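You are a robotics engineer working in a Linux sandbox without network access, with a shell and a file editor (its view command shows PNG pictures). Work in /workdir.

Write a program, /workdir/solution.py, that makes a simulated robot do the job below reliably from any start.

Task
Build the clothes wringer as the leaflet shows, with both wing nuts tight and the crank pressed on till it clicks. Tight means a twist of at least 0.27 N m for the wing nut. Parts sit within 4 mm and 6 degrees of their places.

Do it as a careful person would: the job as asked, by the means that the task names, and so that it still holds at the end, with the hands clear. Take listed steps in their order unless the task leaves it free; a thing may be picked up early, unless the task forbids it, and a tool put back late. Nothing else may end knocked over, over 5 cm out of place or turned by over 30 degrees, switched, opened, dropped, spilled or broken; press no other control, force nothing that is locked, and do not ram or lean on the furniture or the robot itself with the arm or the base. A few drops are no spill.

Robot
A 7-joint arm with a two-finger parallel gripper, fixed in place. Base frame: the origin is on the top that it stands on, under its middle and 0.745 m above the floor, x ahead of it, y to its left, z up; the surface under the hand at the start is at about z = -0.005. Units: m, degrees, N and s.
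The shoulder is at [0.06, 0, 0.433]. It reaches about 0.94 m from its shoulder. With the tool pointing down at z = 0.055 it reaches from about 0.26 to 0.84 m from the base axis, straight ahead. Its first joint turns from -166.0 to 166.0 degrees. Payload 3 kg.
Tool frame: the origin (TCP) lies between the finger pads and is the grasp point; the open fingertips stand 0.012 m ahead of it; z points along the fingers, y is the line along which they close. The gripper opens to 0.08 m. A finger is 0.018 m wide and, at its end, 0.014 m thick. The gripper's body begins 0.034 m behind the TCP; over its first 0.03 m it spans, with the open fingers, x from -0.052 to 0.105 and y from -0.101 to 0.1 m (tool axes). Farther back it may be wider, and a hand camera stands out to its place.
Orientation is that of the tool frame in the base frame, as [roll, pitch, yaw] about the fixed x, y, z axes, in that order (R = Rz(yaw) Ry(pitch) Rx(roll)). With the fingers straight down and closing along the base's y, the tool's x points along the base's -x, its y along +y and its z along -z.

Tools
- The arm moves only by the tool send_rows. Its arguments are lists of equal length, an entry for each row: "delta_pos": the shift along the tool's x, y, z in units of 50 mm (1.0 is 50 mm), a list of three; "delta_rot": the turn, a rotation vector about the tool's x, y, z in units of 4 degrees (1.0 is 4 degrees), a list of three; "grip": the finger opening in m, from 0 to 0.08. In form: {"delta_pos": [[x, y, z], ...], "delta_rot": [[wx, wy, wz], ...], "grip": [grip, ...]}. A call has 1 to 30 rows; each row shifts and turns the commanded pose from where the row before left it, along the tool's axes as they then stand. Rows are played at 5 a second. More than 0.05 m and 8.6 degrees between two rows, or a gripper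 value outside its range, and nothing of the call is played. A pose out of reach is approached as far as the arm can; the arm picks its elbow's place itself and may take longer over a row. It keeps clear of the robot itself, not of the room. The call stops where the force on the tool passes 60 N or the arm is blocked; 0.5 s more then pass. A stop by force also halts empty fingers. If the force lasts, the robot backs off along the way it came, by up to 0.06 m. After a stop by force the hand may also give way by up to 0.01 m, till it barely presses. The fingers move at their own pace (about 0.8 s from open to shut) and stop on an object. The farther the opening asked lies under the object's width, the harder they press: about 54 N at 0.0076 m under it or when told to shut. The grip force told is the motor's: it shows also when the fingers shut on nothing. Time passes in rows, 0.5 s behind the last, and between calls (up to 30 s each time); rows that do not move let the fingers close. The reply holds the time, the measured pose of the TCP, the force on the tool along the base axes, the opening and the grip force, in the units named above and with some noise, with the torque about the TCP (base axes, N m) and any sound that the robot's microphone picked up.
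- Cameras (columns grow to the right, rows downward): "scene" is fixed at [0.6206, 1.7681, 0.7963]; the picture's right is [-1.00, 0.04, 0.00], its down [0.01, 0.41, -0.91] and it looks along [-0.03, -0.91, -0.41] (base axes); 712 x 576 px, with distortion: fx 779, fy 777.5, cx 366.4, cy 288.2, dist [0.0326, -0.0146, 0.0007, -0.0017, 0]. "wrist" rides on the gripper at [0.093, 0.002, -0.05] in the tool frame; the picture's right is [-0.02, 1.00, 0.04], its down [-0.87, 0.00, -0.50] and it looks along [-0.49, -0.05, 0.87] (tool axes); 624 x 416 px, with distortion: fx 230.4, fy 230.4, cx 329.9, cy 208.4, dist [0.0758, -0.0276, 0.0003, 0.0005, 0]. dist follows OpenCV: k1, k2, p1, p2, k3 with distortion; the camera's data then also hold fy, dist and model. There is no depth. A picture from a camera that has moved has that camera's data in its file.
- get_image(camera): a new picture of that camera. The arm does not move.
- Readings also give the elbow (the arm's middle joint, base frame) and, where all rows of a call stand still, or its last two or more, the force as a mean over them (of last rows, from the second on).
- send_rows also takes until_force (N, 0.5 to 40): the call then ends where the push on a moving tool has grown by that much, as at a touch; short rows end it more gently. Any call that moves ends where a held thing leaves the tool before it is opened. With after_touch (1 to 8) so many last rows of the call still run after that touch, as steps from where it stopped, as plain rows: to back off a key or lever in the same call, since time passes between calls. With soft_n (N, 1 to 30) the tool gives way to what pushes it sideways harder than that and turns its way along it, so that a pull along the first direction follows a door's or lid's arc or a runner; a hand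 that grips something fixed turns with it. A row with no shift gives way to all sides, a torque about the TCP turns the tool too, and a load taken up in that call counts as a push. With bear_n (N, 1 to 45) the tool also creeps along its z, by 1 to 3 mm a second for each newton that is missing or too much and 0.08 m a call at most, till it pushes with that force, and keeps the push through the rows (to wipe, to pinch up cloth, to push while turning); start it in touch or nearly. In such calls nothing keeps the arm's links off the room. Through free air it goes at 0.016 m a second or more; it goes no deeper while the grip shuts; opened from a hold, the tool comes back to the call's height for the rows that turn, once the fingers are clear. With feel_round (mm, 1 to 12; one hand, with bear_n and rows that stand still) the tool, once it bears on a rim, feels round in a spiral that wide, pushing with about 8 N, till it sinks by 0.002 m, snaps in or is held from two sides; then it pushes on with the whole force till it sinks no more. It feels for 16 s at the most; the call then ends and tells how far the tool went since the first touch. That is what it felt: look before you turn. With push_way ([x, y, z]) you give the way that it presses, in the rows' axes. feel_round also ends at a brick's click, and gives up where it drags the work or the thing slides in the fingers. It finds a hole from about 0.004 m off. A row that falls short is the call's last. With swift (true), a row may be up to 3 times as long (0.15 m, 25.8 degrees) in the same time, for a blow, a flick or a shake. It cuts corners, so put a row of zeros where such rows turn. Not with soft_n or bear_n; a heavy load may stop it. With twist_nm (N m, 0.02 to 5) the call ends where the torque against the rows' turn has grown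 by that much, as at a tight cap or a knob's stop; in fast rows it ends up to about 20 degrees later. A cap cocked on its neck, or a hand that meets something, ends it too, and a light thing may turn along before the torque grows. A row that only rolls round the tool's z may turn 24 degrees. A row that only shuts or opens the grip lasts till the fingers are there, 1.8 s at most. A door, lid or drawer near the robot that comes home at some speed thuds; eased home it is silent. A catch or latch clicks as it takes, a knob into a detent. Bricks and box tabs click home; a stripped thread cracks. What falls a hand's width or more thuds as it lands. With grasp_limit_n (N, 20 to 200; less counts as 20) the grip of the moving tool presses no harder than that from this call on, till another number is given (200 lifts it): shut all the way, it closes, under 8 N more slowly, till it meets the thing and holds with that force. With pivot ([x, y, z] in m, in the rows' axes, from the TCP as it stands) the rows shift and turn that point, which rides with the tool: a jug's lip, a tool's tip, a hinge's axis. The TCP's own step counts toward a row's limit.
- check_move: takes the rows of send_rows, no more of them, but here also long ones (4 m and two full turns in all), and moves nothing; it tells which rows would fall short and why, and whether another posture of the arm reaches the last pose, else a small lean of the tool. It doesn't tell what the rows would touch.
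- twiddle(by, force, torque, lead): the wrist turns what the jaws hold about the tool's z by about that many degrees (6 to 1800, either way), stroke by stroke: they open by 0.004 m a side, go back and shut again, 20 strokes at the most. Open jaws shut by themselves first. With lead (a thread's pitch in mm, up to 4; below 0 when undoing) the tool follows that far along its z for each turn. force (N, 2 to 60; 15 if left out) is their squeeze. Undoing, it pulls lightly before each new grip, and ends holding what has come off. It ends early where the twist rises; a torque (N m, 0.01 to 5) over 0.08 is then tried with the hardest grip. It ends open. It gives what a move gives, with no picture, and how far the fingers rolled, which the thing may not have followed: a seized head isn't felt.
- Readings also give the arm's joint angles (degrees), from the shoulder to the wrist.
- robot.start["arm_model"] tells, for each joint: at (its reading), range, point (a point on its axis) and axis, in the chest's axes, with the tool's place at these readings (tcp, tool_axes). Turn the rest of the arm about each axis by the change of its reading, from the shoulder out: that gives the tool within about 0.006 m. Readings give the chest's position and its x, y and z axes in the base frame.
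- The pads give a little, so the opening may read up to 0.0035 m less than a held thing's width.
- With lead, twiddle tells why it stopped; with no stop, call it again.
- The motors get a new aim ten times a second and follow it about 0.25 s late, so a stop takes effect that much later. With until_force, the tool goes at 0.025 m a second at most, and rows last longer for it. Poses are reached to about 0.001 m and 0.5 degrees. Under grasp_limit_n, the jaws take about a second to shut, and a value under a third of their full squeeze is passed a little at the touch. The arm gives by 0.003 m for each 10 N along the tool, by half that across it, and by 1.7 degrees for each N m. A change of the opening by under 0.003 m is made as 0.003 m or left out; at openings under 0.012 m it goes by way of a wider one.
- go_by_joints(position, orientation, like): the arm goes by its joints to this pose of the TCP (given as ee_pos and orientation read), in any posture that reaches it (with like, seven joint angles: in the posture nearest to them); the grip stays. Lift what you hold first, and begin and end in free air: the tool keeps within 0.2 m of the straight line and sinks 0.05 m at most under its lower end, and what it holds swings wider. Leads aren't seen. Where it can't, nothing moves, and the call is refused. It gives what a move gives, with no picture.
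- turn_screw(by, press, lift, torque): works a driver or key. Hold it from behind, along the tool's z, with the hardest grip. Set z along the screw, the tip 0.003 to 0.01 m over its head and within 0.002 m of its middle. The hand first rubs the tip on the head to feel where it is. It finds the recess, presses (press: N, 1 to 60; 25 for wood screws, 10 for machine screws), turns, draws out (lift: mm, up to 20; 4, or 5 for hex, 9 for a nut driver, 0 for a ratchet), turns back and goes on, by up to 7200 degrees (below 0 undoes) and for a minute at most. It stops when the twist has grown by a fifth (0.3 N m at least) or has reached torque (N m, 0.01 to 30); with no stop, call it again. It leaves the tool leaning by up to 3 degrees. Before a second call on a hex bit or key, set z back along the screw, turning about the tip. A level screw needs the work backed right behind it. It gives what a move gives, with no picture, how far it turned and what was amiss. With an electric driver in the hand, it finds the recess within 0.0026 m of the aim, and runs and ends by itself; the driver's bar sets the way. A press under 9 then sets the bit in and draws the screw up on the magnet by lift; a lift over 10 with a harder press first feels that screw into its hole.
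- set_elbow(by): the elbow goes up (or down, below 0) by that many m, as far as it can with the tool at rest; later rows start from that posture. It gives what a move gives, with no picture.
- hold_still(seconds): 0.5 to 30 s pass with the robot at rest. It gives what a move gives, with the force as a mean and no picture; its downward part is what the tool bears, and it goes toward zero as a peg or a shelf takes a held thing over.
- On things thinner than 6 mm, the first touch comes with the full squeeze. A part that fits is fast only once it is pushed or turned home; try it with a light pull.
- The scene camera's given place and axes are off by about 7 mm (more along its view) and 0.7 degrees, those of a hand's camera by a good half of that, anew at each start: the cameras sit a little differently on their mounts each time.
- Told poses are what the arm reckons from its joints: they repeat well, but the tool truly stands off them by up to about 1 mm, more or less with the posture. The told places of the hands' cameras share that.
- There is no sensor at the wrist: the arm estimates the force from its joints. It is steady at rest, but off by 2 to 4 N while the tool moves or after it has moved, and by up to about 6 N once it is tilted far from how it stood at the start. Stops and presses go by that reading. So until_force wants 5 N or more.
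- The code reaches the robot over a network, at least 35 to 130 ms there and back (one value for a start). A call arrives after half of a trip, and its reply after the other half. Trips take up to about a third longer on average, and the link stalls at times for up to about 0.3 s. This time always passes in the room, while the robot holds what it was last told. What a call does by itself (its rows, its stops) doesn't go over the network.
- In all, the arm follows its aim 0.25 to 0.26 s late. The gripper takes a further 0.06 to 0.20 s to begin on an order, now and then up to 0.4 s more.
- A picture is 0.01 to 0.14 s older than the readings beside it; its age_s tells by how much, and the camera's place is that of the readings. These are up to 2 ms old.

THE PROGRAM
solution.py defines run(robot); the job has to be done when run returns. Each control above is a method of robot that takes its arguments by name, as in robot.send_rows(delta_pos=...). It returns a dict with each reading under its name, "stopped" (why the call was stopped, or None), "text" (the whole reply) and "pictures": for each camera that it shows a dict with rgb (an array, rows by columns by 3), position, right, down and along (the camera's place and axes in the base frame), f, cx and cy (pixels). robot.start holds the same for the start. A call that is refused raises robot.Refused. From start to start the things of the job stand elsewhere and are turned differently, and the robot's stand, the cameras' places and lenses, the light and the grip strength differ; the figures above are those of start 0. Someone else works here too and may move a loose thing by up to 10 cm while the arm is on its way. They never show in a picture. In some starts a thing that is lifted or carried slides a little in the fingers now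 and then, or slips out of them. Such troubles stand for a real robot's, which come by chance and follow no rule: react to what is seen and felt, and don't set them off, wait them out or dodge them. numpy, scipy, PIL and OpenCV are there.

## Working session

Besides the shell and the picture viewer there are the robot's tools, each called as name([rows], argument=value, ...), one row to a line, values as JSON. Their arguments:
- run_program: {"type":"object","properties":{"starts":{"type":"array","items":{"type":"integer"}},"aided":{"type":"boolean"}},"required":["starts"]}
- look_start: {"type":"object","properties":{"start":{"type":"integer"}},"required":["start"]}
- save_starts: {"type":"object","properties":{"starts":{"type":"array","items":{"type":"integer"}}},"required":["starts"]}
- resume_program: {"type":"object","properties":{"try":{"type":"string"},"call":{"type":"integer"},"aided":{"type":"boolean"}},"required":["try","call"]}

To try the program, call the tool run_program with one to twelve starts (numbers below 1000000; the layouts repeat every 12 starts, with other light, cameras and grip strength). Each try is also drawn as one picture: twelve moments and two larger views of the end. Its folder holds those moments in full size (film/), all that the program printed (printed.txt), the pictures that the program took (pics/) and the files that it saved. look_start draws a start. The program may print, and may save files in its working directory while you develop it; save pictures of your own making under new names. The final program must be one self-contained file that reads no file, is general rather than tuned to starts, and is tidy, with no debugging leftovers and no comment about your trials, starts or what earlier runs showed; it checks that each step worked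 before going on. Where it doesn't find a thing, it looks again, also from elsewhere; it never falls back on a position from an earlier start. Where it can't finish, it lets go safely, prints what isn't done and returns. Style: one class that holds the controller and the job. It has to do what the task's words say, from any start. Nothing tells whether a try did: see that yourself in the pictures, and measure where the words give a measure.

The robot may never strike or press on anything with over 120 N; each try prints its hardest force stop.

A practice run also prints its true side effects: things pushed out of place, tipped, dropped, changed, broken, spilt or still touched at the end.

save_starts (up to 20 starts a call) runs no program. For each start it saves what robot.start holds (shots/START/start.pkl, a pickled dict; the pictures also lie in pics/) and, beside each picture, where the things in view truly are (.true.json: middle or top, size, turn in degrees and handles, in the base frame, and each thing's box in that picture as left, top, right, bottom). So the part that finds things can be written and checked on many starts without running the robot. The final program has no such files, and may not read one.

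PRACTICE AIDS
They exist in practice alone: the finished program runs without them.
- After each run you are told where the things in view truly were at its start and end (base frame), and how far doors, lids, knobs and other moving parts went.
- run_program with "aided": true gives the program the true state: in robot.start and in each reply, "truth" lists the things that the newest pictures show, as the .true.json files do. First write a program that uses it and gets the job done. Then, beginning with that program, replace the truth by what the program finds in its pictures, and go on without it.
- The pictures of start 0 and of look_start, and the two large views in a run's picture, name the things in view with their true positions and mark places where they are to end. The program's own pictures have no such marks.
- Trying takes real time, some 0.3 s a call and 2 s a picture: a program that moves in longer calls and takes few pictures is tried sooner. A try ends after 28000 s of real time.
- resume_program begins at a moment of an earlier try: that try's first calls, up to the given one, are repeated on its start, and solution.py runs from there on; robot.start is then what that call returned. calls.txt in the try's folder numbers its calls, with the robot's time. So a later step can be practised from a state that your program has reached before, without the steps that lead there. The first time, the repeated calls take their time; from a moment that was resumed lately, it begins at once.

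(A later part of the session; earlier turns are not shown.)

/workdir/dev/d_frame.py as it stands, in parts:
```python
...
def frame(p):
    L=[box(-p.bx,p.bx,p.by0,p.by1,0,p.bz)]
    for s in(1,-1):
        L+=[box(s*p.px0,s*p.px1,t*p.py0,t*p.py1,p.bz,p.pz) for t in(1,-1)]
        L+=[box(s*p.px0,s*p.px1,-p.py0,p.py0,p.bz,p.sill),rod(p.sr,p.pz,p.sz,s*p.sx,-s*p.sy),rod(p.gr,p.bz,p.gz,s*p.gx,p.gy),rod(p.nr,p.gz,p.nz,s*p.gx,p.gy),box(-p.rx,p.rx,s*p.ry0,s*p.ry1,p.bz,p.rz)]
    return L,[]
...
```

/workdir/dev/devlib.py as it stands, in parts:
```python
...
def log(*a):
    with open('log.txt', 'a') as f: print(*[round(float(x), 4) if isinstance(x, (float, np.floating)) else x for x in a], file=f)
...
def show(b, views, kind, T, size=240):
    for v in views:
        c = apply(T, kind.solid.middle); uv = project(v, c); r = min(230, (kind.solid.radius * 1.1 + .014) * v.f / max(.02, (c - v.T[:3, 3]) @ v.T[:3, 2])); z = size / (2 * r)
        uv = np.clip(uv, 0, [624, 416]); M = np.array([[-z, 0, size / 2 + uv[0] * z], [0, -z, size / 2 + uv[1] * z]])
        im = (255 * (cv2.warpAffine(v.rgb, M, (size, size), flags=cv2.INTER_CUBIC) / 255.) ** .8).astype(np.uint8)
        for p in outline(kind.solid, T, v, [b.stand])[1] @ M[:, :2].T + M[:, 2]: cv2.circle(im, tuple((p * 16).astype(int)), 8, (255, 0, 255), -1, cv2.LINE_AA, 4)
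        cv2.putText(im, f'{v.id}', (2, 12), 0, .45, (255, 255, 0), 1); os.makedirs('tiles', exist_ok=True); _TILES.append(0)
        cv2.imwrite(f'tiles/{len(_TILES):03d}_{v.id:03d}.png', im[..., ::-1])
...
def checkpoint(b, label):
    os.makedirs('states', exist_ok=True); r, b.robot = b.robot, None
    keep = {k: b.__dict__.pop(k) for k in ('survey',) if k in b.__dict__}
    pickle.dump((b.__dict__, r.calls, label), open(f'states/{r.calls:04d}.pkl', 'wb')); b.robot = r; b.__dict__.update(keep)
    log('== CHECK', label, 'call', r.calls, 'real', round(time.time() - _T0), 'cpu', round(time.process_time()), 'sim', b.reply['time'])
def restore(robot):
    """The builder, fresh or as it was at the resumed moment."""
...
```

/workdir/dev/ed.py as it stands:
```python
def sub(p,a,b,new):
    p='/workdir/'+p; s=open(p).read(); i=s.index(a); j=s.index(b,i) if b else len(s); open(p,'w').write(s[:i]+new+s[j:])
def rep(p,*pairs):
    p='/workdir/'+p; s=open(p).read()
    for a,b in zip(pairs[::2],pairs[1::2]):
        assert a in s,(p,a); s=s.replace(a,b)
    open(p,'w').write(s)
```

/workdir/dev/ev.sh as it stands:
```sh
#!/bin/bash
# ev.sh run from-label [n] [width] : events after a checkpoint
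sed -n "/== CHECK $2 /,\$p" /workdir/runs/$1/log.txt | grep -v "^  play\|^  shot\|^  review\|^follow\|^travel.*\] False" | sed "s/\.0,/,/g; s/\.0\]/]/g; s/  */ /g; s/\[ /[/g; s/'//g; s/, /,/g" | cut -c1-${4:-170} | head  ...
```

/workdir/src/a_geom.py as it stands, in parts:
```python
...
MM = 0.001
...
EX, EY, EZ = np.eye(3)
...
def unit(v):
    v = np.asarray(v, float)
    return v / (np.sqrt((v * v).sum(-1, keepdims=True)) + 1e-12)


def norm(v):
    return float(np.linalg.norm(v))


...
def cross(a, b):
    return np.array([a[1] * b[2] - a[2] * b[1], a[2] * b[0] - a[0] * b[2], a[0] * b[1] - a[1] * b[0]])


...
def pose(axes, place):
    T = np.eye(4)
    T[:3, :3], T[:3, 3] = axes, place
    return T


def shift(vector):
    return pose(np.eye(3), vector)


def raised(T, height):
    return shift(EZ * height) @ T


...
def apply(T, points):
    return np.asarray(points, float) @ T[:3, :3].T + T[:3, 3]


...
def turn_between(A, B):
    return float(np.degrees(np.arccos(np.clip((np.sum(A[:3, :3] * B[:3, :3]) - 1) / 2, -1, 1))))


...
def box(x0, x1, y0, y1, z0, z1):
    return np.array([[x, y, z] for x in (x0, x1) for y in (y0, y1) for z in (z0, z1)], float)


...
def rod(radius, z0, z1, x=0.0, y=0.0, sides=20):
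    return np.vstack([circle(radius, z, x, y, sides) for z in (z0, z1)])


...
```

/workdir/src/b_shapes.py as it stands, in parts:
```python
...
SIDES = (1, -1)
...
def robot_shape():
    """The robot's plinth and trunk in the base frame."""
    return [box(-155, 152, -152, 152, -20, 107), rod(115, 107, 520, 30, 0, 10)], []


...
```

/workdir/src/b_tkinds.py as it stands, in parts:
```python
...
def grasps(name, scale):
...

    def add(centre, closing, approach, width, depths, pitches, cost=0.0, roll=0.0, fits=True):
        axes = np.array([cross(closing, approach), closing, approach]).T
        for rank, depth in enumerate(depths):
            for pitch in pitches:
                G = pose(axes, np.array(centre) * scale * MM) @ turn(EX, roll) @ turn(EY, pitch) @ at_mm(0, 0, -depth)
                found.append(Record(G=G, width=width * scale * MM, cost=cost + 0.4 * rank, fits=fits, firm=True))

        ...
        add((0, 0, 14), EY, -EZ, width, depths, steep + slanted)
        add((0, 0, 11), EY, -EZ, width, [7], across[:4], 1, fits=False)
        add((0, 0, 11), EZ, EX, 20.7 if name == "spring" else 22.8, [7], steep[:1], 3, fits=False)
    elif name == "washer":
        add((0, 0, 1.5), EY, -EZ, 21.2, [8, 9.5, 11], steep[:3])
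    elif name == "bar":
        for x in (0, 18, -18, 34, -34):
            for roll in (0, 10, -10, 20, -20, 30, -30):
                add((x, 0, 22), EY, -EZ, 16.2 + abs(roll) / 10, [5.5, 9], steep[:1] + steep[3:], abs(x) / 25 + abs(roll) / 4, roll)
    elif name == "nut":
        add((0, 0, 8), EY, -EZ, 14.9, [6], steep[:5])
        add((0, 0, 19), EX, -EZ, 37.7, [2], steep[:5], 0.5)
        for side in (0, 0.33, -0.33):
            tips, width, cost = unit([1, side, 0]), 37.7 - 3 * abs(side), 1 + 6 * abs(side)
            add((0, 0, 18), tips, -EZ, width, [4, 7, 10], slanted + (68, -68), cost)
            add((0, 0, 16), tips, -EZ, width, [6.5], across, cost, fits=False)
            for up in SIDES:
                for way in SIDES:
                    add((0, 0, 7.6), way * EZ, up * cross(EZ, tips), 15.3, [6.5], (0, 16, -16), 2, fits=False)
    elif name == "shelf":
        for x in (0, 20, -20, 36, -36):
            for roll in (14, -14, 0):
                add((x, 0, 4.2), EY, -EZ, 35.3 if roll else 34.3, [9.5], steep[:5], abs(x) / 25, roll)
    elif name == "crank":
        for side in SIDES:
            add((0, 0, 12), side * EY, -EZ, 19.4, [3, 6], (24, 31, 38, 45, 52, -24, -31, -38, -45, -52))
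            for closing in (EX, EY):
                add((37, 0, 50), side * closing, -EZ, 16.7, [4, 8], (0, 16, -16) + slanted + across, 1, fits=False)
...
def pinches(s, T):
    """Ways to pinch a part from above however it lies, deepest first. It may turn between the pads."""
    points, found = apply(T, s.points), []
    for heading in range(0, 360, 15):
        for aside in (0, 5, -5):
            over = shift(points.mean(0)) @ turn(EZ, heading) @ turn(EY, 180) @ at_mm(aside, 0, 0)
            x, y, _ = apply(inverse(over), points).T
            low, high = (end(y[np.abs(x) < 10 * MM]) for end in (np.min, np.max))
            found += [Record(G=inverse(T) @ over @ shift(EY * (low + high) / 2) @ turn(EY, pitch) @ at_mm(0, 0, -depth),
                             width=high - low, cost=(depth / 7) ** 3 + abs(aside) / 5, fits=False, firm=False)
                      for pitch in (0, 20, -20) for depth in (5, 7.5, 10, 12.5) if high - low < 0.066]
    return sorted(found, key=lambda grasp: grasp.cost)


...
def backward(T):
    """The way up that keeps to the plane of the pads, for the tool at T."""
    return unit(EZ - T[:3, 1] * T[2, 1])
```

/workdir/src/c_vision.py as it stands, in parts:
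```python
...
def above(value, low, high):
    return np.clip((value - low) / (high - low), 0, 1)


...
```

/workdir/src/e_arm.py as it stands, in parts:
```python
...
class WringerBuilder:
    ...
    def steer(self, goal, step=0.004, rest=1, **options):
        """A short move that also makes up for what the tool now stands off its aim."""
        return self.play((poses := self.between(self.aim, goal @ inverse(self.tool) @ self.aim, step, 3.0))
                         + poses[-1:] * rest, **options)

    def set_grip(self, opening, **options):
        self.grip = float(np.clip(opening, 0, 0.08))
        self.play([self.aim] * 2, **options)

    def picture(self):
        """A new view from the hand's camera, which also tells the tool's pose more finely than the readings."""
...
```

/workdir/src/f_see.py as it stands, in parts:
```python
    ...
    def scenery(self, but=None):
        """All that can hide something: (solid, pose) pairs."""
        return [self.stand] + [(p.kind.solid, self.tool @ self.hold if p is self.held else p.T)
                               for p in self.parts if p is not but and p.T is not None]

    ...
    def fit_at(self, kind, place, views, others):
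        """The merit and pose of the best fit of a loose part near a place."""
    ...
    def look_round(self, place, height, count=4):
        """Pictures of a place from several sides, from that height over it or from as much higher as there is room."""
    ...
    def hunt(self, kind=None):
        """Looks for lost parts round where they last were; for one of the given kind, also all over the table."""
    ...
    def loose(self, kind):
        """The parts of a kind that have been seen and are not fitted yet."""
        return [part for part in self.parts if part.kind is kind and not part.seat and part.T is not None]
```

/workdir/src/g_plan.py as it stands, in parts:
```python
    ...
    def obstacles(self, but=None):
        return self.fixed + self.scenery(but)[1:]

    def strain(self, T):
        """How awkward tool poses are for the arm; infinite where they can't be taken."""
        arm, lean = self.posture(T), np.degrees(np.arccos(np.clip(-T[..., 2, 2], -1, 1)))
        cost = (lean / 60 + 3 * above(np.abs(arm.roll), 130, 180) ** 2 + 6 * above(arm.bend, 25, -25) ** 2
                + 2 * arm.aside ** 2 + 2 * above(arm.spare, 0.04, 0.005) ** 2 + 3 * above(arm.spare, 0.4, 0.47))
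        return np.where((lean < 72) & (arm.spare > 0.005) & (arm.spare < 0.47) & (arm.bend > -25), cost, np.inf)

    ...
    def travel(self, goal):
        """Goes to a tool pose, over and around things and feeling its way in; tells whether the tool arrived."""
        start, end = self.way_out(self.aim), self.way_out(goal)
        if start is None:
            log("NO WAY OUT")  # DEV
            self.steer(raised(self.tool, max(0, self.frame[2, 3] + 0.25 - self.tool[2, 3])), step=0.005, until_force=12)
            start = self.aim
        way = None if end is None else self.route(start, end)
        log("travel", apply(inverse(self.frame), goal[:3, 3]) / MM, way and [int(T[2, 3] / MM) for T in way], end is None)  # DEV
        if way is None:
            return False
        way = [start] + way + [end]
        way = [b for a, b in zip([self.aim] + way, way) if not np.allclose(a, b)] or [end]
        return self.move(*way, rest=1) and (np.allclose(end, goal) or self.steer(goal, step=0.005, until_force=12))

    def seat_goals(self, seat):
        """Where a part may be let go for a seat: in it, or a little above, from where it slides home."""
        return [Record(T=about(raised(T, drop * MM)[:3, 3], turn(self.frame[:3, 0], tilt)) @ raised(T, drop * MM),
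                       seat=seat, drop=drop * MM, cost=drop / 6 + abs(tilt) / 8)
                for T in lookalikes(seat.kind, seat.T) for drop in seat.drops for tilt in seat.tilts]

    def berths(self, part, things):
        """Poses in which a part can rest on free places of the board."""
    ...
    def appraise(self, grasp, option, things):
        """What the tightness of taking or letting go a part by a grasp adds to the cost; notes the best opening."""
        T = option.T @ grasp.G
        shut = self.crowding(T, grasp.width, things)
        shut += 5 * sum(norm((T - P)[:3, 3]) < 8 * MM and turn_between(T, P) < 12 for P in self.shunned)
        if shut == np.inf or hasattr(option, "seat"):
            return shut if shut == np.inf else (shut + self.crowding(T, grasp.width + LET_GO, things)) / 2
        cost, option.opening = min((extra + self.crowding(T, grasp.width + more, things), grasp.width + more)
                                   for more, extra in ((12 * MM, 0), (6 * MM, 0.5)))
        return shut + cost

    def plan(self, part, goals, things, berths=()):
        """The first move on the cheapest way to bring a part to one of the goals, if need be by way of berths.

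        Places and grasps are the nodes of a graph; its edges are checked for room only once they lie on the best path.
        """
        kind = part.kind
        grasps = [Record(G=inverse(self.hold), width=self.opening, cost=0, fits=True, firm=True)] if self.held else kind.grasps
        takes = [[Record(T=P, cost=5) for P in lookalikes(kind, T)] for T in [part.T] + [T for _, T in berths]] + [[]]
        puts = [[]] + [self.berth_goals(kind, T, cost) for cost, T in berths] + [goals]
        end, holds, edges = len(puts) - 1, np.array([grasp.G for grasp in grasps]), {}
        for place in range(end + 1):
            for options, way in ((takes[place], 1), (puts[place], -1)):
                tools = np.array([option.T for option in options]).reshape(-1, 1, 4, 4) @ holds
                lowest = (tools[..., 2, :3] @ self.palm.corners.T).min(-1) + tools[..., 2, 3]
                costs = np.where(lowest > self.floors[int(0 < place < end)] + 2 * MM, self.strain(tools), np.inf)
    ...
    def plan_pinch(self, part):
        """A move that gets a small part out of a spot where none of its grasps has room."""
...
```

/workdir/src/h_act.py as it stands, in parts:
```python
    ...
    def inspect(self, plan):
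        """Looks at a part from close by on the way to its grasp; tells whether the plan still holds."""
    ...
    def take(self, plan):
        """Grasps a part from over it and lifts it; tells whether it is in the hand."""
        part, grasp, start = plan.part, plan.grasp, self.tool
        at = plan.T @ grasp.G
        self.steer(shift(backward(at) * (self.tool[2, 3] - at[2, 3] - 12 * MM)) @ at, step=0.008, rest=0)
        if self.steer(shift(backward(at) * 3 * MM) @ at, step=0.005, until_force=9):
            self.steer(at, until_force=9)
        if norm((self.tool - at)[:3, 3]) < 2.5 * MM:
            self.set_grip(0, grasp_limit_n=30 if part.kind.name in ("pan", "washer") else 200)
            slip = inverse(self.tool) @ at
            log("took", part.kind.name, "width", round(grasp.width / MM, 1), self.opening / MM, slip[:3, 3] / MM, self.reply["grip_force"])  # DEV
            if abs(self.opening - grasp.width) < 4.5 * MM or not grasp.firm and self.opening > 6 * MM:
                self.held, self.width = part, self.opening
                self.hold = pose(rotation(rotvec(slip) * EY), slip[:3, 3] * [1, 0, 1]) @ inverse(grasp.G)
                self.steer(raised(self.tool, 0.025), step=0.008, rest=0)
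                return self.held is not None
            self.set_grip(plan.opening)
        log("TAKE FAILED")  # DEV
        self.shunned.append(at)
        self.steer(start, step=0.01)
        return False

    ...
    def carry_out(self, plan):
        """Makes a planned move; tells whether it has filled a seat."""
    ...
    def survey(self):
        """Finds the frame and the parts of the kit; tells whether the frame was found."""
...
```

```bash
cd /workdir; dev/ev.sh 019_start9 5 12 170; dev/ev.sh 019_start9 12 60 150 | grep -v wider | head -44; cat runs/019_start*/log.txt | grep "^  review" | awk '{print $2, $4}' | sed 's/^top.*//; s/^drive.*//' | sort -k1,1 -k2,2n | awk '{a[$1]=a[$1]" "$2; n[$1]++} END {for (k in a) print k, n[k], substr(a[k],1,60)}';  cat runs/019_start*/log.txt | grep "^seen" | sed 's/ roller/_roller/' | awk '{gsub(/[\[,]/,"",$4); print $2,$4}' | sort | awk '{a[$1]=a[$1]" "$2} END {for (k in a) print k, a[k]}'
```

```text
== CHECK 5 call 131 real 443 cpu 54 sim 273.0
plan block moves 1 cost 8.7 at [213.3 -52.6 0.1] up [-0. 0. 1.] l0 h210 > l0 h270 drop 12 w24 G[0. 11.2 17.2] 
inspect block merit 0.25 (0.24,0.21,0.02) moved [0.3 -0.6 -0.2] 0.1 TRUE[-61.5 -18.3 -0.4] tilt 0
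 wider 0.25
LOST block
SEEK block 4 [(np.float64(0.68),array([273.8,-33.6,-0.4])),(np.float64(0.22),array([178.8,-113.8,-10.4])),(np.float64(0.17),array([91.6,-169.2,-7. ]))]
plan block moves 1 cost 8.8 at [274. -34.1 0.1] up [0. -0. 1.] l0 h26 > l0 h270 drop 12 w24 G[0. 11.2 17.2] 
inspect block merit 0.68 (0.5,0.94,0.23) moved [0.2 0.1 -0.1] 0.1 TRUE[-0.4 -0.4 -0.2] tilt 0
 wider 0.68
took block width 24.1 23.7 [0.3 -0.2 -0. ] 46.9
hold block 1.9 [0.2 0.1 0.7] [-0. 3.1 -0.2] 0.32 [0.33,0.36,0.37,0.37,0.37,0.37] TRUE[-0.2 0.4 1.4] tilt 3 TRUE[-0.2 -0.1 0.7] tilt 3
left -0.2 of 25.4 [0. 0. 0.] TRUE[0. 0.4 0.2] tilt 3
== CHECK 12 call 336 real 926 cpu 93 sim 634.2
plan nut moves 1 cost 10.5 at [273. -104.5 7.3] up [0.3 0.9 -0. ] l22 h304 > l68 h72 drop 0 w37 G[2.9 8.8 22.1] 
inspect nut merit 0.77 (0.55,0.86,0.0) moved [0.6 -0.2 0.1] 0.8 
took nut width 37.5 11.3 [-0.1 -0.1 0.2] 47.2
TAKE FAILED
plan nut moves 1 cost 10.9 at [272.4 -104.6 7.4] up [0.3 0.9 0. ] l38 h305 > l52 h72 drop 0 w37 G[2.5 7.5 24.5] 
inspect nut merit 0.17 (0.13,0.36,0.2) moved [-2.7 -0.3 -0. ] 16.0 
plan nut moves 1 cost 13.1 at [269.1 -103.9 7.4] up [0.3 0.9 0. ] l38 h265 > l52 h72 drop 0 w37 G[2.5 7.5 24.5] 
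inspect nut merit 0.78 (0.59,0.73,0.0) moved [0. -0.1 0. ] 0.1 
took nut width 37.5 0.0 [0.4 0.3 0. ] 36.7
TAKE FAILED
plan nut moves 1 cost 18.1 at [269.1 -103.8 7.4] up [0.3 0.9 0. ] l38 h265 > l52 h72 drop 0 w37 G[2.5 7.5 24.5] 
inspect nut merit 0.02 (0.09,0.01,0.07) moved [0.6 4.8 -0. ] 6.0 
LOST nut
SEEK nut 4 [(np.float64(0.77),array([255. ,-85.3,6.8]))]
plan nut moves 2 cost 21.7 at [255.2 -85.7 7.3] up [-0.3 -0.9 -0. ] l0 h357 > l0 h14 drop 0 w16 G[-2. -6.2 7.8] 
inspect nut merit 0.87 (0.66,0.85,0.0) moved [0.1 0. 0.1] 0.3 
took nut width 15.6 15.2 [0.1 0.1 -0.5] 47.7
hold nut 3.3 [-1. -0. 0.4] [-0.1 7.4 0.1] 0.35 [0.36,0.49,0.49,0.49,0.49,0.49] 
SLID
REPLAN True False False
hold nut 0.4 [-0.3 -0. 0. ] [-0. -0.7 -0. ] 0.48 [0.5,0.5,0.49,0.5,0.5,0.5] 
left -0.7 of 0.0 [0. 0. 0.] 
plan nut moves 1 cost 10.5 at [258.1 -95. 7.6] up [0.3 0.9 0. ] l22 h314 > l68 h72 drop 0 w37 G[2.9 8.8 22.1] 
inspect nut merit 0.81 (0.59,0.86,0.0) moved [0.5 -0.4 -0.1] 1.8 
took nut width 37.5 22.8 [-0.8 0.2 0.6] 46.7
TAKE FAILED
plan nut moves 1 cost 11.0 at [257.4 -94.9 7.4] up [0.3 0.9 0. ] l38 h316 > l52 h72 drop 0 w37 G[2.5 7.5 24.5] 
inspect nut merit 0.34 (0.25,0.62,0.25) moved [-2.2 0. -0. ] 9.6 
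plan nut moves 1 cost 10.5 at [255. -96.7 7.4] up [0.3 0.9 0. ] l22 h304 > l68 h72 drop 0 w37 G[2.9 8.8 22.1] 
inspect nut merit 0.81 (0.59,0.86,0.0) moved [0.1 -0.1 -0. ] 0.2 
took nut width 37.5 9.7 [0.5 0.4 -0.7] 47.2
TAKE FAILED
plan nut moves 1 cost 10.9 at [254.9 -96.7 7.4] up [0.3 0.9 0. ] l38 h304 > l52 h72 drop 0 w37 G[2.5 7.5 24.5] 
inspect nut merit 0.07 (0.05,0.26,0.16) moved [1.4 2.7 -0. ] 3.3 
LOST nut
SEEK nut 4 [(np.float64(0.73),array([244.4,-96.6,6.8]))]
plan nut moves 1 cost 10.7 at [244.5 -97. 7.3] up [0.3 0.9 0. ] l30 h280 > l60 h72 drop 0 w37 G[2.7 8.2 23.4] 
inspect nut merit 0.75 (0.58,0.69,0.0) moved [0.4 0. 0.1] 0.6 
took nut width 37.5 9.0 [-0.5 0.2 0.4] 46.9
TAKE FAILED
plan nut moves 1 cost 15.8 at [244.2 -97.2 7.4] up [0.3 0.9 0. ] l30 h280 > l60 h72 drop 0 w37 G[2.7 8.2 23.4] 
inspect nut merit 0.11 (0.08,0.27,0.15) moved [2.4 0.7 -0. ] 11.8 
LOST nut
 3    
shelf 36  0.29 0.48 0.51 0.64 0.68 0.68 0.69 0.69 0.7 0.74 0.74 0.76 
guide 89  0.47 0.6 0.64 0.67 0.78 0.79 0.79 0.8 0.8 0.81 0.81 0.81 0.
washer 54  0.28 0.33 0.34 0.34 0.38 0.39 0.41 0.42 0.5 0.5 0.5 0.53 0.
nut 95  0.3 0.37 0.44 0.45 0.46 0.47 0.47 0.48 0.48 0.5 0.5 0.5 0.5
block 27  0.47 0.47 0.48 0.48 0.5 0.5 0.52 0.56 0.58 0.58 0.59 0.61 0
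crank 39  0.18 0.4 0.44 0.46 0.46 0.47 0.48 0.49 0.5 0.53 0.53 0.54 0
spring 28  0.42 0.43 0.44 0.44 0.44 0.44 0.45 0.45 0.46 0.46 0.47 0.48
fork 3  0.43 0.84 0.84
bar 6  0.68 0.78 0.83 0.84 0.84 0.87
pan  0.62 0.64 0.65 0.66
washer  0.53 0.55 0.61 0.63
top_roller  0.48 0.49 0.52
block  0.44 0.46 0.48 0.48 0.5 0.58
spring  0.47 0.5 0.53 0.54 0.56
drive_roller  0.45 0.47 0.53
fork  0.57 0.58 0.58 0.59 0.59 0.63 0.63
bar  0.27 0.58
```

```bash
cd /workdir/dev && python - <<'E'
from ed import *
rep('src/b_tkinds.py','''cost=0.0, roll=0.0, fits=True):''','''cost=0.0, roll=0.0, fits=True, grounded=False):''',
'''found.append(Record(G=G, width=width * scale * MM, cost=cost + 0.4 * rank, fits=fits, firm=True))''',
'''found.append(Record(G=G, width=width * scale * MM, cost=cost + 0.4 * rank, fits=fits, firm=True,
                                    grounded=grounded))''',
'''                add((x, 0, 22), EY, -EZ, 16.2 + abs(roll) / 10, [5.5, 9], steep[:1] + steep[3:], abs(x) / 25 + abs(roll) / 4, roll)''',
'''                add((x, 0, 22), EY, -EZ, 16.2 + abs(roll) / 10, [5.5, 9], steep[:1] + steep[3:],
                    abs(x) / 25 + abs(roll) / 4, roll, fits=not roll)''',
'fits=False, firm=False)','fits=False, firm=False,\n                             grounded=False)','for pitch in (0, 20, -20) for depth','for pitch in (0, 20, -20, 38, -38) for depth')
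sub('src/b_tkinds.py','''        add((0, 0, 19), EX''','''    elif name == "shelf"''','''        add((0, 0, 19), EX, -EZ, 37.7, [2], steep[:5], 1)
        for side in (0, 0.3, -0.3):
            tips = unit([1, side, 0])
            for down in (cross(EZ, tips), cross(tips, EZ)):
                for lean in np.radians([38, 45, 52]):
                    approach = down * np.cos(lean) - EZ * np.sin(lean)
                    corner = 8.7 * (down * np.sin(lean) + EZ * np.cos(lean))
                    for way in SIDES:
                        add(EZ * 17.5 + down * 7.46 - (down * 2 + corner) / scale, way * tips, approach, 37.7 - 3 * abs(side),
                            [12], [0], 1, fits=False, grounded=True)
                for way in SIDES:
                    add((0, 0, 7.6), way * EZ, down, 15.3, [6.5, 8.5], (0, 16, -16), 2, fits=False)
''')
rep('src/b_shapes.py','''    """The robot's plinth and trunk in the base frame."""
    return [box(-155, 152, -152, 152, -20, 107), rod(115, 107, 520, 30, 0, 10)], []''','''    """The robot's plinth, with the room that the arm keeps from it, and its trunk, in the base frame."""
    plinth = np.vstack([rod(30, -20, 135, s * 152, t * 152, 12) for s in SIDES for t in SIDES])
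    return [plinth, rod(115, 107, 520, 30, 0, 10)], []''')
rep('src/g_plan.py','3 * above(arm.spare, 0.4, 0.47)','3 * above(arm.spare, 0.39, 0.425)','(arm.spare < 0.47)','(arm.spare < 0.425)',
'''        shut += 5 * sum(norm((T - P)[:3, 3]) < 8 * MM and turn_between(T, P) < 12 for P in self.shunned)
''','''        shut += (0, 5, np.inf)[min(2, sum(norm((T - P)[:3, 3]) < 0.01 and turn_between(T, P) < 18 for P in self.shunned))]
''','cost=0, fits=True, firm=True)] if self.held','cost=0, fits=True)] if self.held')
rep('src/e_arm.py','''    def set_grip(''','''    def feel(self, goal, force, step=0.004):
        """Steers to a pose until something stands in the way; gives the distance that is left."""
        left, held = np.inf, self.held
        while not self.steer(goal, step, until_force=force) and self.held is held:
            before, left = left, norm((self.tool - goal)[:3, 3])
            if left < 1.5 * MM or left > before - MM:
                break
        return norm((self.tool - goal)[:3, 3])

    def set_grip(''')
rep('src/g_plan.py','self.steer(goal, step=0.005, until_force=12))','self.feel(goal, 10) < 3 * MM)','self.steer(raised(self.tool, max(0, self.frame[2, 3] + 0.25 - self.tool[2, 3])), step=0.005, until_force=12)','self.feel(raised(self.tool, max(0, self.frame[2, 3] + 0.25 - self.tool[2, 3])), 10)')
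sub('src/h_act.py','        if self.steer(shift(backward(at) * 3 * MM)','            self.set_grip(0, grasp','''        self.feel(shift(backward(at) * 3 * MM) @ at, 9)
        left = self.feel(at, 9)
        if left < 2.5 * MM:
            if grasp.grounded:
                self.steer(raised(at, -7 * MM), step=MM / 2, until_force=5)
''')
E
cd /workdir; cat > dev/run_x.py <<'E'
def run(robot):
    b, label = restore(robot)
    try:
        if label is None: b.survey()
        checkpoint(b, 0); level = int(os.getcwd().split('start')[-1]) >= 12
        kind = b.kinds['nut']; seat = b.steps[12]
        for part in b.loose(kind):
            for attempt in range(6):
                b.hunt()
                if part.T is None or part.T[2, 2] > .9: break
                things = b.obstacles(part); plan = b.plan(part, b.seat_goals(seat), things, b.berths(part, things)) or b.plan_pinch(part)
                if not plan: log('NO PLAN'); break
                if level and plan.grasp.grounded and abs(part.T[2, 0]) > .15:
                    if not b.inspect(plan): continue
                    ax = unit(part.T[:3, 2] * [1, 1, 0]); c = apply(part.T, EZ * 15 * MM); c[2] = part.T[2, 3] + 13.7 * MM
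                    T = min((pose(np.array([s * ax, cross(-EZ, s * ax), -EZ]).T, c) for s in SIDES), key=b.strain)
                    b.grip = .021; b.travel(raised(T, .03)); b.steer(raised(T, .01)); b.steer(T, step=.0007, until_force=6); b.steer(raised(T, .004), step=.0007); b.steer(raised(T, .03))
                    m, part.T = b.fit_at(kind, c, b.look_round(c, 80, 2), b.scenery(part)); log('LEVELLED', m, part.T[2, :3] * 10); continue
                b.carry_out(plan); show(b, [b.picture()], kind, plan.goal.rest)
    except Exception:
        log(traceback.format_exc()); print(traceback.format_exc()[-600:])
E
./mk.sh run_x
```

```text
(no output)
```

run_program(starts=[0,9,12,21], aided=true)

```text
start 0: the program ran to its end; ended at 218 s after 111 calls; force stops 0; side effects: wr nut1 is still touched; picture: runs/022_start0/film.png
truly, at the start (base frame, m): drip pan middle [0.707, 0.144, 0.015], turned 120.0 degrees; drive roller middle [0.678, -0.04, 0.027], turned -55.0 degrees; top roller middle [0.73, -0.097, 0.027], turned -55.0 degrees; top bar middle [0.868, -0.185, 0.017], turned 44.0 degrees; feed shelf middle [0.58, 0.323, 0.016], turned -60.0 degrees; bearing fork middle [0.291, 0.291, 0.035], turned -57.0 degrees; pressure block middle [0.3, 0.207, 0.011], turned 29.0 degrees; coil spring middle [0.249, 0.446, 0.005], turned 77.0 degrees; cloth guide middle [0.535, 0.442, 0.016], turned 93.0 degrees; steel washer middle [0.375, 0.459, 0.014], turned -73.0 degrees; bearing fork middle [0.237, 0.334, 0.035], turned -123.0 degrees; pressure block middle [0.353, 0.33, 0.017], turned 44.0 degrees; coil spring middle [0.303, 0.425, 0.015], turned -110.0 degrees; cloth guide middle [0.415, 0.338, 0.016], turned 105.0 degrees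; steel washer middle [0.439, 0.496, 0.014], turned -51.0 degrees; wringer crank middle [0.538, 0.262, 0.014], turned -54.0 degrees
truly, at the end (base frame, m): drip pan middle [0.708, 0.144, 0.015], turned 120.0 degrees; drive roller middle [0.678, -0.04, 0.027], turned -55.0 degrees; top roller middle [0.73, -0.097, 0.027], turned -55.0 degrees; top bar middle [0.868, -0.185, 0.017], turned 44.0 degrees; feed shelf middle [0.58, 0.323, 0.016], turned -60.0 degrees; bearing fork middle [0.291, 0.291, 0.035], turned -57.0 degrees; pressure block middle [0.3, 0.207, 0.011], turned 29.0 degrees; coil spring middle [0.249, 0.446, 0.005], turned 77.0 degrees; cloth guide middle [0.535, 0.442, 0.016], turned 93.0 degrees; steel washer middle [0.375, 0.459, 0.014], turned -73.0 degrees; bearing fork middle [0.237, 0.334, 0.035], turned -123.0 degrees; pressure block middle [0.353, 0.33, 0.017], turned 44.0 degrees; coil spring middle [0.303, 0.425, 0.015], turned -110.0 degrees; cloth guide middle [0.415, 0.338, 0.016], turned 105.0 degrees; steel washer middle [0.439, 0.496, 0.014], turned -51.0 degrees; wringer crank middle [0.538, 0.262, 0.014], turned -54.0 degrees

start 9: the program ran to its end; ended at 318 s after 169 calls; force stops 0; side effects: none; picture: runs/022_start9/film.png
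truly, at the start (base frame, m): drip pan middle [0.636, 0.405, 0.02], turned -33.0 degrees; drive roller middle [0.759, 0.176, 0.033], turned -33.0 degrees; top roller middle [0.686, 0.211, 0.033], turned 147.0 degrees; top bar middle [0.877, 0.068, 0.024], turned -69.0 degrees; feed shelf middle [0.446, 0.498, 0.022], turned -36.0 degrees; bearing fork middle [0.279, 0.471, 0.04], turned 154.0 degrees; pressure block middle [0.335, 0.427, 0.022], turned -93.0 degrees; coil spring middle [0.151, 0.484, 0.02], turned 63.0 degrees; cloth guide middle [0.355, 0.654, 0.011], turned 150.0 degrees; steel washer middle [0.214, 0.558, 0.019], turned -37.0 degrees; bearing fork middle [0.121, 0.403, 0.04], turned -83.0 degrees; pressure block middle [0.227, 0.365, 0.022], turned -29.0 degrees; coil spring middle [0.163, 0.513, 0.02], turned -41.0 degrees; cloth guide middle [0.293, 0.365, 0.021], turned -175.0 degrees; steel washer middle [0.248, 0.624, 0.019], turned 169.0 degrees; wringer crank middle [0.398, 0.459, 0.042], turned 147.0 degrees
truly, at the end (base frame, m): drip pan middle [0.636, 0.405, 0.02], turned -33.0 degrees; drive roller middle [0.759, 0.176, 0.033], turned -33.0 degrees; top roller middle [0.686, 0.211, 0.033], turned 147.0 degrees; top bar middle [0.877, 0.068, 0.024], turned -69.0 degrees; feed shelf middle [0.446, 0.498, 0.022], turned -36.0 degrees; bearing fork middle [0.279, 0.471, 0.04], turned 154.0 degrees; pressure block middle [0.336, 0.427, 0.022], turned -93.0 degrees; coil spring middle [0.151, 0.484, 0.02], turned 63.0 degrees; cloth guide middle [0.355, 0.654, 0.011], turned 150.0 degrees; steel washer middle [0.214, 0.558, 0.019], turned -37.0 degrees; bearing fork middle [0.121, 0.403, 0.04], turned -83.0 degrees; pressure block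 middle [0.227, 0.365, 0.022], turned -29.0 degrees; coil spring middle [0.205, 0.506, 0.02], turned -42.0 degrees; cloth guide middle [0.293, 0.365, 0.021], turned -175.0 degrees; steel washer middle [0.248, 0.624, 0.019], turned 169.0 degrees; wringer crank middle [0.398, 0.459, 0.042], turned 147.0 degrees

start 12: the program ran to its end; ended at 371 s after 188 calls; force stops 0; side effects: none; picture: runs/022_start12/film.png
truly, at the start (base frame, m): drip pan middle [0.708, 0.144, 0.015], turned 120.0 degrees; drive roller middle [0.678, -0.04, 0.027], turned -55.0 degrees; top roller middle [0.73, -0.097, 0.027], turned -55.0 degrees; top bar middle [0.868, -0.186, 0.017], turned 43.0 degrees; feed shelf middle [0.58, 0.323, 0.016], turned -60.0 degrees; bearing fork middle [0.291, 0.291, 0.035], turned -57.0 degrees; pressure block middle [0.297, 0.203, 0.007], turned 36.0 degrees; coil spring middle [0.249, 0.446, 0.005], turned 77.0 degrees; cloth guide middle [0.535, 0.442, 0.016], turned 93.0 degrees; steel washer middle [0.375, 0.459, 0.014], turned -73.0 degrees; bearing fork middle [0.237, 0.334, 0.035], turned -123.0 degrees; pressure block middle [0.353, 0.33, 0.017], turned 44.0 degrees; coil spring middle [0.303, 0.425, 0.015], turned -110.0 degrees; cloth guide middle [0.415, 0.337, 0.016], turned 105.0 degrees; steel washer middle [0.439, 0.495, 0.014], turned -51.0 degrees; wringer crank middle [0.538, 0.262, 0.014], turned -54.0 degrees
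truly, at the end (base frame, m): drip pan middle [0.708, 0.144, 0.015], turned 120.0 degrees; drive roller middle [0.678, -0.04, 0.027], turned -55.0 degrees; top roller middle [0.73, -0.097, 0.027], turned -55.0 degrees; top bar middle [0.868, -0.186, 0.017], turned 43.0 degrees; feed shelf middle [0.58, 0.323, 0.016], turned -60.0 degrees; bearing fork middle [0.291, 0.291, 0.035], turned -57.0 degrees; pressure block middle [0.297, 0.203, 0.007], turned 36.0 degrees; coil spring middle [0.249, 0.446, 0.005], turned 77.0 degrees; cloth guide middle [0.535, 0.442, 0.016], turned 93.0 degrees; steel washer middle [0.375, 0.459, 0.014], turned -73.0 degrees; bearing fork middle [0.237, 0.334, 0.035], turned -123.0 degrees; pressure block middle [0.353, 0.33, 0.017], turned 44.0 degrees; coil spring middle [0.303, 0.425, 0.015], turned -110.0 degrees; cloth guide middle [0.415, 0.337, 0.016], turned 105.0 degrees; steel washer middle [0.439, 0.495, 0.014], turned -51.0 degrees; wringer crank middle [0.538, 0.262, 0.014], turned -54.0 degrees

start 21: the program ran to its end; ended at 279 s after 137 calls; force stops 0; side effects: none; picture: runs/022_start21/film.png
truly, at the start (base frame, m): drip pan middle [0.636, 0.405, 0.02], turned -33.0 degrees; drive roller middle [0.759, 0.176, 0.033], turned -33.0 degrees; top roller middle [0.686, 0.211, 0.033], turned 147.0 degrees; top bar middle [0.877, 0.069, 0.024], turned -69.0 degrees; feed shelf middle [0.446, 0.498, 0.022], turned -36.0 degrees; bearing fork middle [0.279, 0.471, 0.04], turned 154.0 degrees; pressure block middle [0.335, 0.427, 0.022], turned -93.0 degrees; coil spring middle [0.151, 0.484, 0.02], turned 63.0 degrees; cloth guide middle [0.355, 0.654, 0.011], turned 150.0 degrees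; steel washer middle [0.211, 0.56, 0.019], turned 147.0 degrees; bearing fork middle [0.121, 0.403, 0.04], turned -83.0 degrees; pressure block middle [0.227, 0.365, 0.022], turned -29.0 degrees; coil spring middle [0.163, 0.513, 0.02], turned -41.0 degrees; cloth guide middle [0.293, 0.365, 0.021], turned -175.0 degrees; steel washer middle [0.248, 0.624, 0.019], turned 169.0 degrees; wringer crank middle [0.398, 0.459, 0.042], turned 147.0 degrees
truly, at the end (base frame, m): drip pan middle [0.636, 0.405, 0.02], turned -33.0 degrees; drive roller middle [0.759, 0.176, 0.033], turned -33.0 degrees; top roller middle [0.686, 0.211, 0.033], turned 147.0 degrees; top bar middle [0.877, 0.068, 0.024], turned -69.0 degrees; feed shelf middle [0.446, 0.498, 0.022], turned -36.0 degrees; bearing fork middle [0.279, 0.471, 0.04], turned 154.0 degrees; pressure block middle [0.336, 0.427, 0.022], turned -93.0 degrees; coil spring middle [0.151, 0.484, 0.02], turned 63.0 degrees; cloth guide middle [0.355, 0.654, 0.011], turned 150.0 degrees; steel washer middle [0.211, 0.56, 0.019], turned 147.0 degrees; bearing fork middle [0.121, 0.403, 0.04], turned -83.0 degrees; pressure block middle [0.227, 0.365, 0.022], turned -29.0 degrees; coil spring middle [0.163, 0.513, 0.02], turned -41.0 degrees; cloth guide middle [0.293, 0.365, 0.021], turned -175.0 degrees; steel washer middle [0.248, 0.624, 0.019], turned 169.0 degrees; wringer crank middle [0.398, 0.459, 0.042], turned 147.0 degrees
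```

```bash
cd /workdir; for k in 0 9 12 21; do dev/ev.sh 022_start$k 0 60 130 | grep -v "wider\|^inspect"; done
```

```text
== CHECK 0 call 29 real 101 cpu 37 sim 42.5
plan nut moves 1 cost 2.4 at [368.1 -26.7 7.1] up [-0.3 -0.9 -0. ] l0 h340 > l0 h340 drop 0 w36 G[-3.4 -4.1 9.1] PINCH
took nut width 36.0 35.1 [0.5 -0.1 0.5] 53.7
left 0.4 of 0.0 [0. 0. 0.] 
plan nut moves 3 cost 28.1 at [310.8 -121.7 6.9] up [0.3 0.9 -0. ] l2 h262 > l2 h37 drop 0 w15 G[1.9 6.2 7.6] 
took nut width 15.3 15.7 [-0.1 -0.2 0.7] 54.0
hold nut 1.2 [0.3 0.1 -0.5] [-0. 1.6 0.2] 0.42 [0.49,0.51,0.51,0.52,0.51,0.52] 
left 0.0 of 0.0 [0. 0. 0.] 
plan nut moves 2 cost 16.8 at [294.4 -111.9 6.9] up [0.3 0.9 0. ] l45 h307 > l28 h100 drop 0 w37 G[2.6 8.8 19.9] 
LOST nut
SEEK nut 4 []
plan nut moves 3 cost 30.1 at [217.3 6.7 7. ] up [-0.3 -0.9 -0. ] l14 h346 > l14 h7 drop 0 w15 G[-4.6 -7.2 7.6] 
took nut width 15.3 15.7 [-0.7 -1.5 1.5] 53.8
hold nut 7.9 [-5.9 -0. 0.7] [-0. 8. -0.] 0.08 [0.09,0.17,0.16,0.18,0.18,0.17] 
left -0.7 of 0.0 [0. 0. 0.] 
plan nut moves 2 cost 15.8 at [339.4 -49.8 6.9] up [0.3 0.9 0. ] l45 h277 > l28 h100 drop 0 w37 G[2.6 8.8 19.9] 
LOST nut
SEEK nut 4 [(np.float64(0.51),array([217.3,5.6,7. ]))]
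== CHECK 0 call 29 real 107 cpu 39 sim 42.4
plan nut moves 3 cost 30.0 at [330.1 -54.3 7. ] up [-0.3 0.9 -0. ] l14 h14 > l14 h291 drop 0 w16 G[-4.6 7.2 7.8] 
LOST spring
SEEK spring 4 [(np.float64(0.68),array([365.3,-48.8,-0.7])),(np.float64(0.33),array([187.8,174.3,-15.8])),(np.float64(0.07),array(
plan nut moves 3 cost 30.0 at [330. -54.5 7. ] up [0.3 -0.9 0. ] l14 h14 > l14 h291 drop 0 w16 G[4.6 -7.2 7.8] 
took nut width 15.6 15.9 [1.1 0.2 0.3] 46.8
hold nut 5.9 [-0.2 0.1 -0.7] [-0.1 15.7 0.2] 0.23 [0.24,0.39,0.38,0.4,0.39,0.4] 
SLID
REPLAN True False False
hold nut 1.2 [-1. 0. 0.6] [-0.1 -0.1 0.2] 0.41 [0.41,0.42,0.42,0.41,0.42,0.41] 
left 0.1 of 0.0 [0. 0. 0.] 
plan nut moves 3 cost 28.3 at [336.9 -165. 7.1] up [0.3 -0.9 0. ] l2 h261 > l2 h321 drop 0 w16 G[1.9 -6.2 7.8] 
took nut width 15.6 15.2 [0.2 0.1 -0.2] 47.5
hold nut 2.4 [-0.4 0. 0.4] [0. -6.1 0. ] 0.25 [0.26,0.39,0.47,0.4,0.47,0.48] 
SLID
REPLAN True False False
hold nut 0.0 [0. -0. 0.] [0. -0. -0.] 0.48 [0.48,0.47,0.47,0.46,0.47,0.39] 
left -0.2 of 0.0 [0. 0. 0.] 
plan nut moves 3 cost 28.3 at [336.9 -165. 7.1] up [0.3 -0.9 0. ] l2 h261 > l2 h321 drop 0 w16 G[1.9 -6.2 7.8] 
took nut width 15.6 15.2 [-0.3 -0.2 -0.2] 46.6
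hold nut 2.6 [-0. -0. 0.1] [0. -7.4 0. ] 0.28 [0.29,0.37,0.48,0.48,0.37,0.48] 
SLID
REPLAN True False False
hold nut 1.0 [-0.8 -0. 0.5] [-0. -0.3 0. ] 0.47 [0.47,0.47,0.47,0.47,0.48,0.37] 
left 0.2 of 0.0 [0. 0. 0.] 
plan nut moves 3 cost 28.3 at [336.9 -165. 7.1] up [0.3 -0.9 0. ] l2 h261 > l2 h321 drop 0 w16 G[1.9 -6.2 7.8] 
took nut width 15.6 15.0 [-0.1 0.2 -0.1] 46.9
hold nut 3.3 [-0.8 -0. 0.5] [-0. -8.2 0. ] 0.28 [0.28,0.34,0.47,0.47,0.34,0.47] 
SLID
REPLAN True False False
hold nut 0.1 [-0. -0. -0.] [-0. -0.2 0.1] 0.47 [0.47,0.45,0.45,0.45,0.46,0.33] 
left -0.5 of 0.0 [0. 0. 0.] 
plan nut moves 3 cost 28.5 at [316. -163.7 7.1] up [-0. 1. 0.] l0 h93 > l0 h63 drop 0 w16 G[0. 6.5 7.8] 
plan nut moves 3 cost 31.2 at [273. -103.9 6.9] up [0.3 0.9 0. ] l38 h305 > l38 h345 drop 0 w38 G[2.6 8.8 18.4] 
took nut width 37.6 36.1 [0.7 -0. -1.1] 46.2
hold nut 0.4 [0. 0.1 0.3] [-0.2 -0.7 0.2] 0.5 [0.52,0.53,0.53,0.53,0.53,0.53] 
left -0.3 of 0.0 [0. 0. 0.] 
plan nut moves 2 cost 17.5 at [336.8 -99.2 7.1] up [-0.3 -0.9 0. ] l45 h345 > l28 h108 drop 0 w38 G[-2.6 -8.6 20.2] 
took nut width 37.6 36.1 [1.4 0.2 -0.6] 46.1
hold nut 1.2 [-0.8 0. 1. ] [-0.1 -1.1 0.1] 0.49 [0.52,0.52,0.52,0.52,0.52,0.53] 
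left 0.1 of 0.0 [0. 0. 0.] 
== CHECK 0 call 29 real 114 cpu 45 sim 43.2
plan nut moves 1 cost 2.4 at [368.2 -26.5 7. ] up [-0.3 -0.9 -0. ] l0 h340 > l0 h340 drop 0 w36 G[-3.4 -4.1 9.1] PINCH
took nut width 36.0 35.2 [0. -0.2 -0.5] 48.7
left 0.2 of 0.0 [0. 0. 0.] 
plan nut moves 3 cost 28.1 at [310.3 -121.5 7. ] up [0.3 0.9 -0. ] l2 h262 > l2 h37 drop 0 w15 G[1.9 6.2 7.6] 
took nut width 15.3 15.2 [0.1 -0.4 -0.2] 49.3
hold nut 3.1 [-1.3 -0. 0.5] [-0. 6. 0.] 0.36 [0.36,0.5,0.51,0.5,0.52,0.52] 
SLID
REPLAN True False False
hold nut 0.1 [0. -0. -0.] [-0. -0.2 0. ] 0.48 [0.49,0.49,0.49,0.48,0.49,0.48] 
left -0.2 of 0.0 [0. 0. 0.] 
plan nut moves 3 cost 27.5 at [289.8 -121.3 6.9] up [0.3 0.9 0. ] l18 h277 > l0 h205 drop 0 w15 G[0. 8.5 7.6] 
took nut width 15.3 14.4 [0.2 -0.1 -0.3] 48.4
hold nut 1.8 [-1. 0.1 0.5] [0. -2.7 0.2] 0.44 [0.46,0.47,0.47,0.47,0.47,0.48] 
left 0.7 of 0.0 [0. 0. 0.] 
plan nut moves 2 cost 15.9 at [295.7 -110.7 6.9] up [-0. 1. 0.] l45 h295 > l27 h115 drop 0 w38 G[0. 9.2 19.8] 
plan nut moves 1 cost 3.3 at [298.3 -110.3 3.2] up [-0.1 1. 0.1] l0 h340 > l0 h25 drop 0 w32 G[-4.2 9.3 12.8] PINCH
LEVELLED 0.7349 [-3.1 -9.5 -0. ]
plan nut moves 3 cost 31.4 at [217.4 6.7 7. ] up [0.3 0.9 -0. ] l2 h165 > l2 h247 drop 0 w15 G[1.9 6.2 7.6] 
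took nut width 15.3 14.8 [-0.5 0.2 -0.6] 48.6
hold nut 3.9 [0.4 0. -0.2] [-0. -11.2 0.1] 0.32 [0.31,0.52,0.51,0.51,0.51,0.51] 
SLID
REPLAN True False False
hold nut 0.4 [0.1 -0. -0.1] [0. 0.8 -0. ] 0.46 [0.47,0.47,0.47,0.47,0.47,0.47] 
left -0.4 of 0.0 [0. 0. 0.] 
plan nut moves 3 cost 28.8 at [330.4 -180.9 6.9] up [0. -1. 0.] l0 h265 > l0 h55 drop 0 w15 G[0. -6.5 7.6] 
plan nut moves 3 cost 28.6 at [330.7 -182.5 7. ] up [0.3 -0.9 -0. ] l2 h259 > l2 h73 drop 0 w15 G[1.9 -6.2 7.6] 
took nut width 15.3 15.2 [0.1 -0.2 0.2] 49.4
hold nut 3.1 [-1.1 -0. 0.3] [0. -8.2 -0. ] 0.27 [0.27,0.51,0.48,0.5,0.5,0.49] 
SLID
REPLAN True False False
hold nut 0.4 [-0.1 0. 0.2] [0. 0.8 0. ] 0.49 [0.48,0.49,0.49,0.49,0.47,0.48] 
left 0.2 of 0.0 [0. 0. 0.] 
plan nut moves 2 cost 17.7 at [309.8 -179.2 6.9] up [0. -1. 0.] l45 h355 > l27 h85 drop 0 w38 G[0. -9.2 19.8] 
LEVELLED 0.7259 [-3.1 -9.5 -0. ]
LEVELLED 0.8017 [3.1 -9.5 0. ]
== CHECK 0 call 29 real 107 cpu 40 sim 40.0
plan nut moves 3 cost 30.1 at [330.6 -54. 7. ] up [0.3 -0.9 0. ] l2 h14 > l17 h242 drop 0 w16 G[2.4 -8.1 7.8] 
took nut width 15.6 15.9 [-0.4 0.3 -0.1] 52.0
hold nut 1.1 [-0.9 -0.1 0.2] [-0. 1. -0.2] 0.48 [0.53,0.57,0.56,0.56,0.57,0.56] 
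left 0.1 of 0.0 [0. 0. 0.] 
plan nut moves 2 cost 17.5 at [317.9 -158.8 7.1] up [-0. 1. 0.] l45 h332 > l27 h62 drop 0 w39 G[0. 9. 20.2] 
LOST nut
SEEK nut 4 [(np.float64(0.2),array([216. ,100.2,-6.7])),(np.float64(0.19),array([254.7,-39.9,25.7])),(np.float64(0.17),array([249.
LEVELLED 0.6871 [-3.1 -9.5 0. ]
LEVELLED 0.6049 [3.1 -9.5 0. ]
LEVELLED 0.5999 [-5. -8.1 3. ]
plan nut moves 1 cost 1.0 at [279.1 -128.1 6.5] up [-0.5 -0.8 0.3] l0 h302 > l0 h257 drop 0 w31 G[-0.7 -3.9 13.8] PINCH
TAKE FAILED
plan nut moves 1 cost 1.0 at [279.7 -127.5 7.4] up [-0.5 -0.8 0.3] l20 h302 > l20 h77 drop 0 w31 G[1. -4.6 13.2] PINCH
took nut width 30.9 26.2 [0.1 -0.5 0.7] 52.4
left 0.9 of 0.0 [0. 0. 0.] 
plan nut moves 1 cost 1.1 at [357.6 -39. 6.7] up [-0.5 -0.8 0.3] l0 h47 > l0 h272 drop 0 w35 G[0.8 -5.1 12.8] PINCH
```

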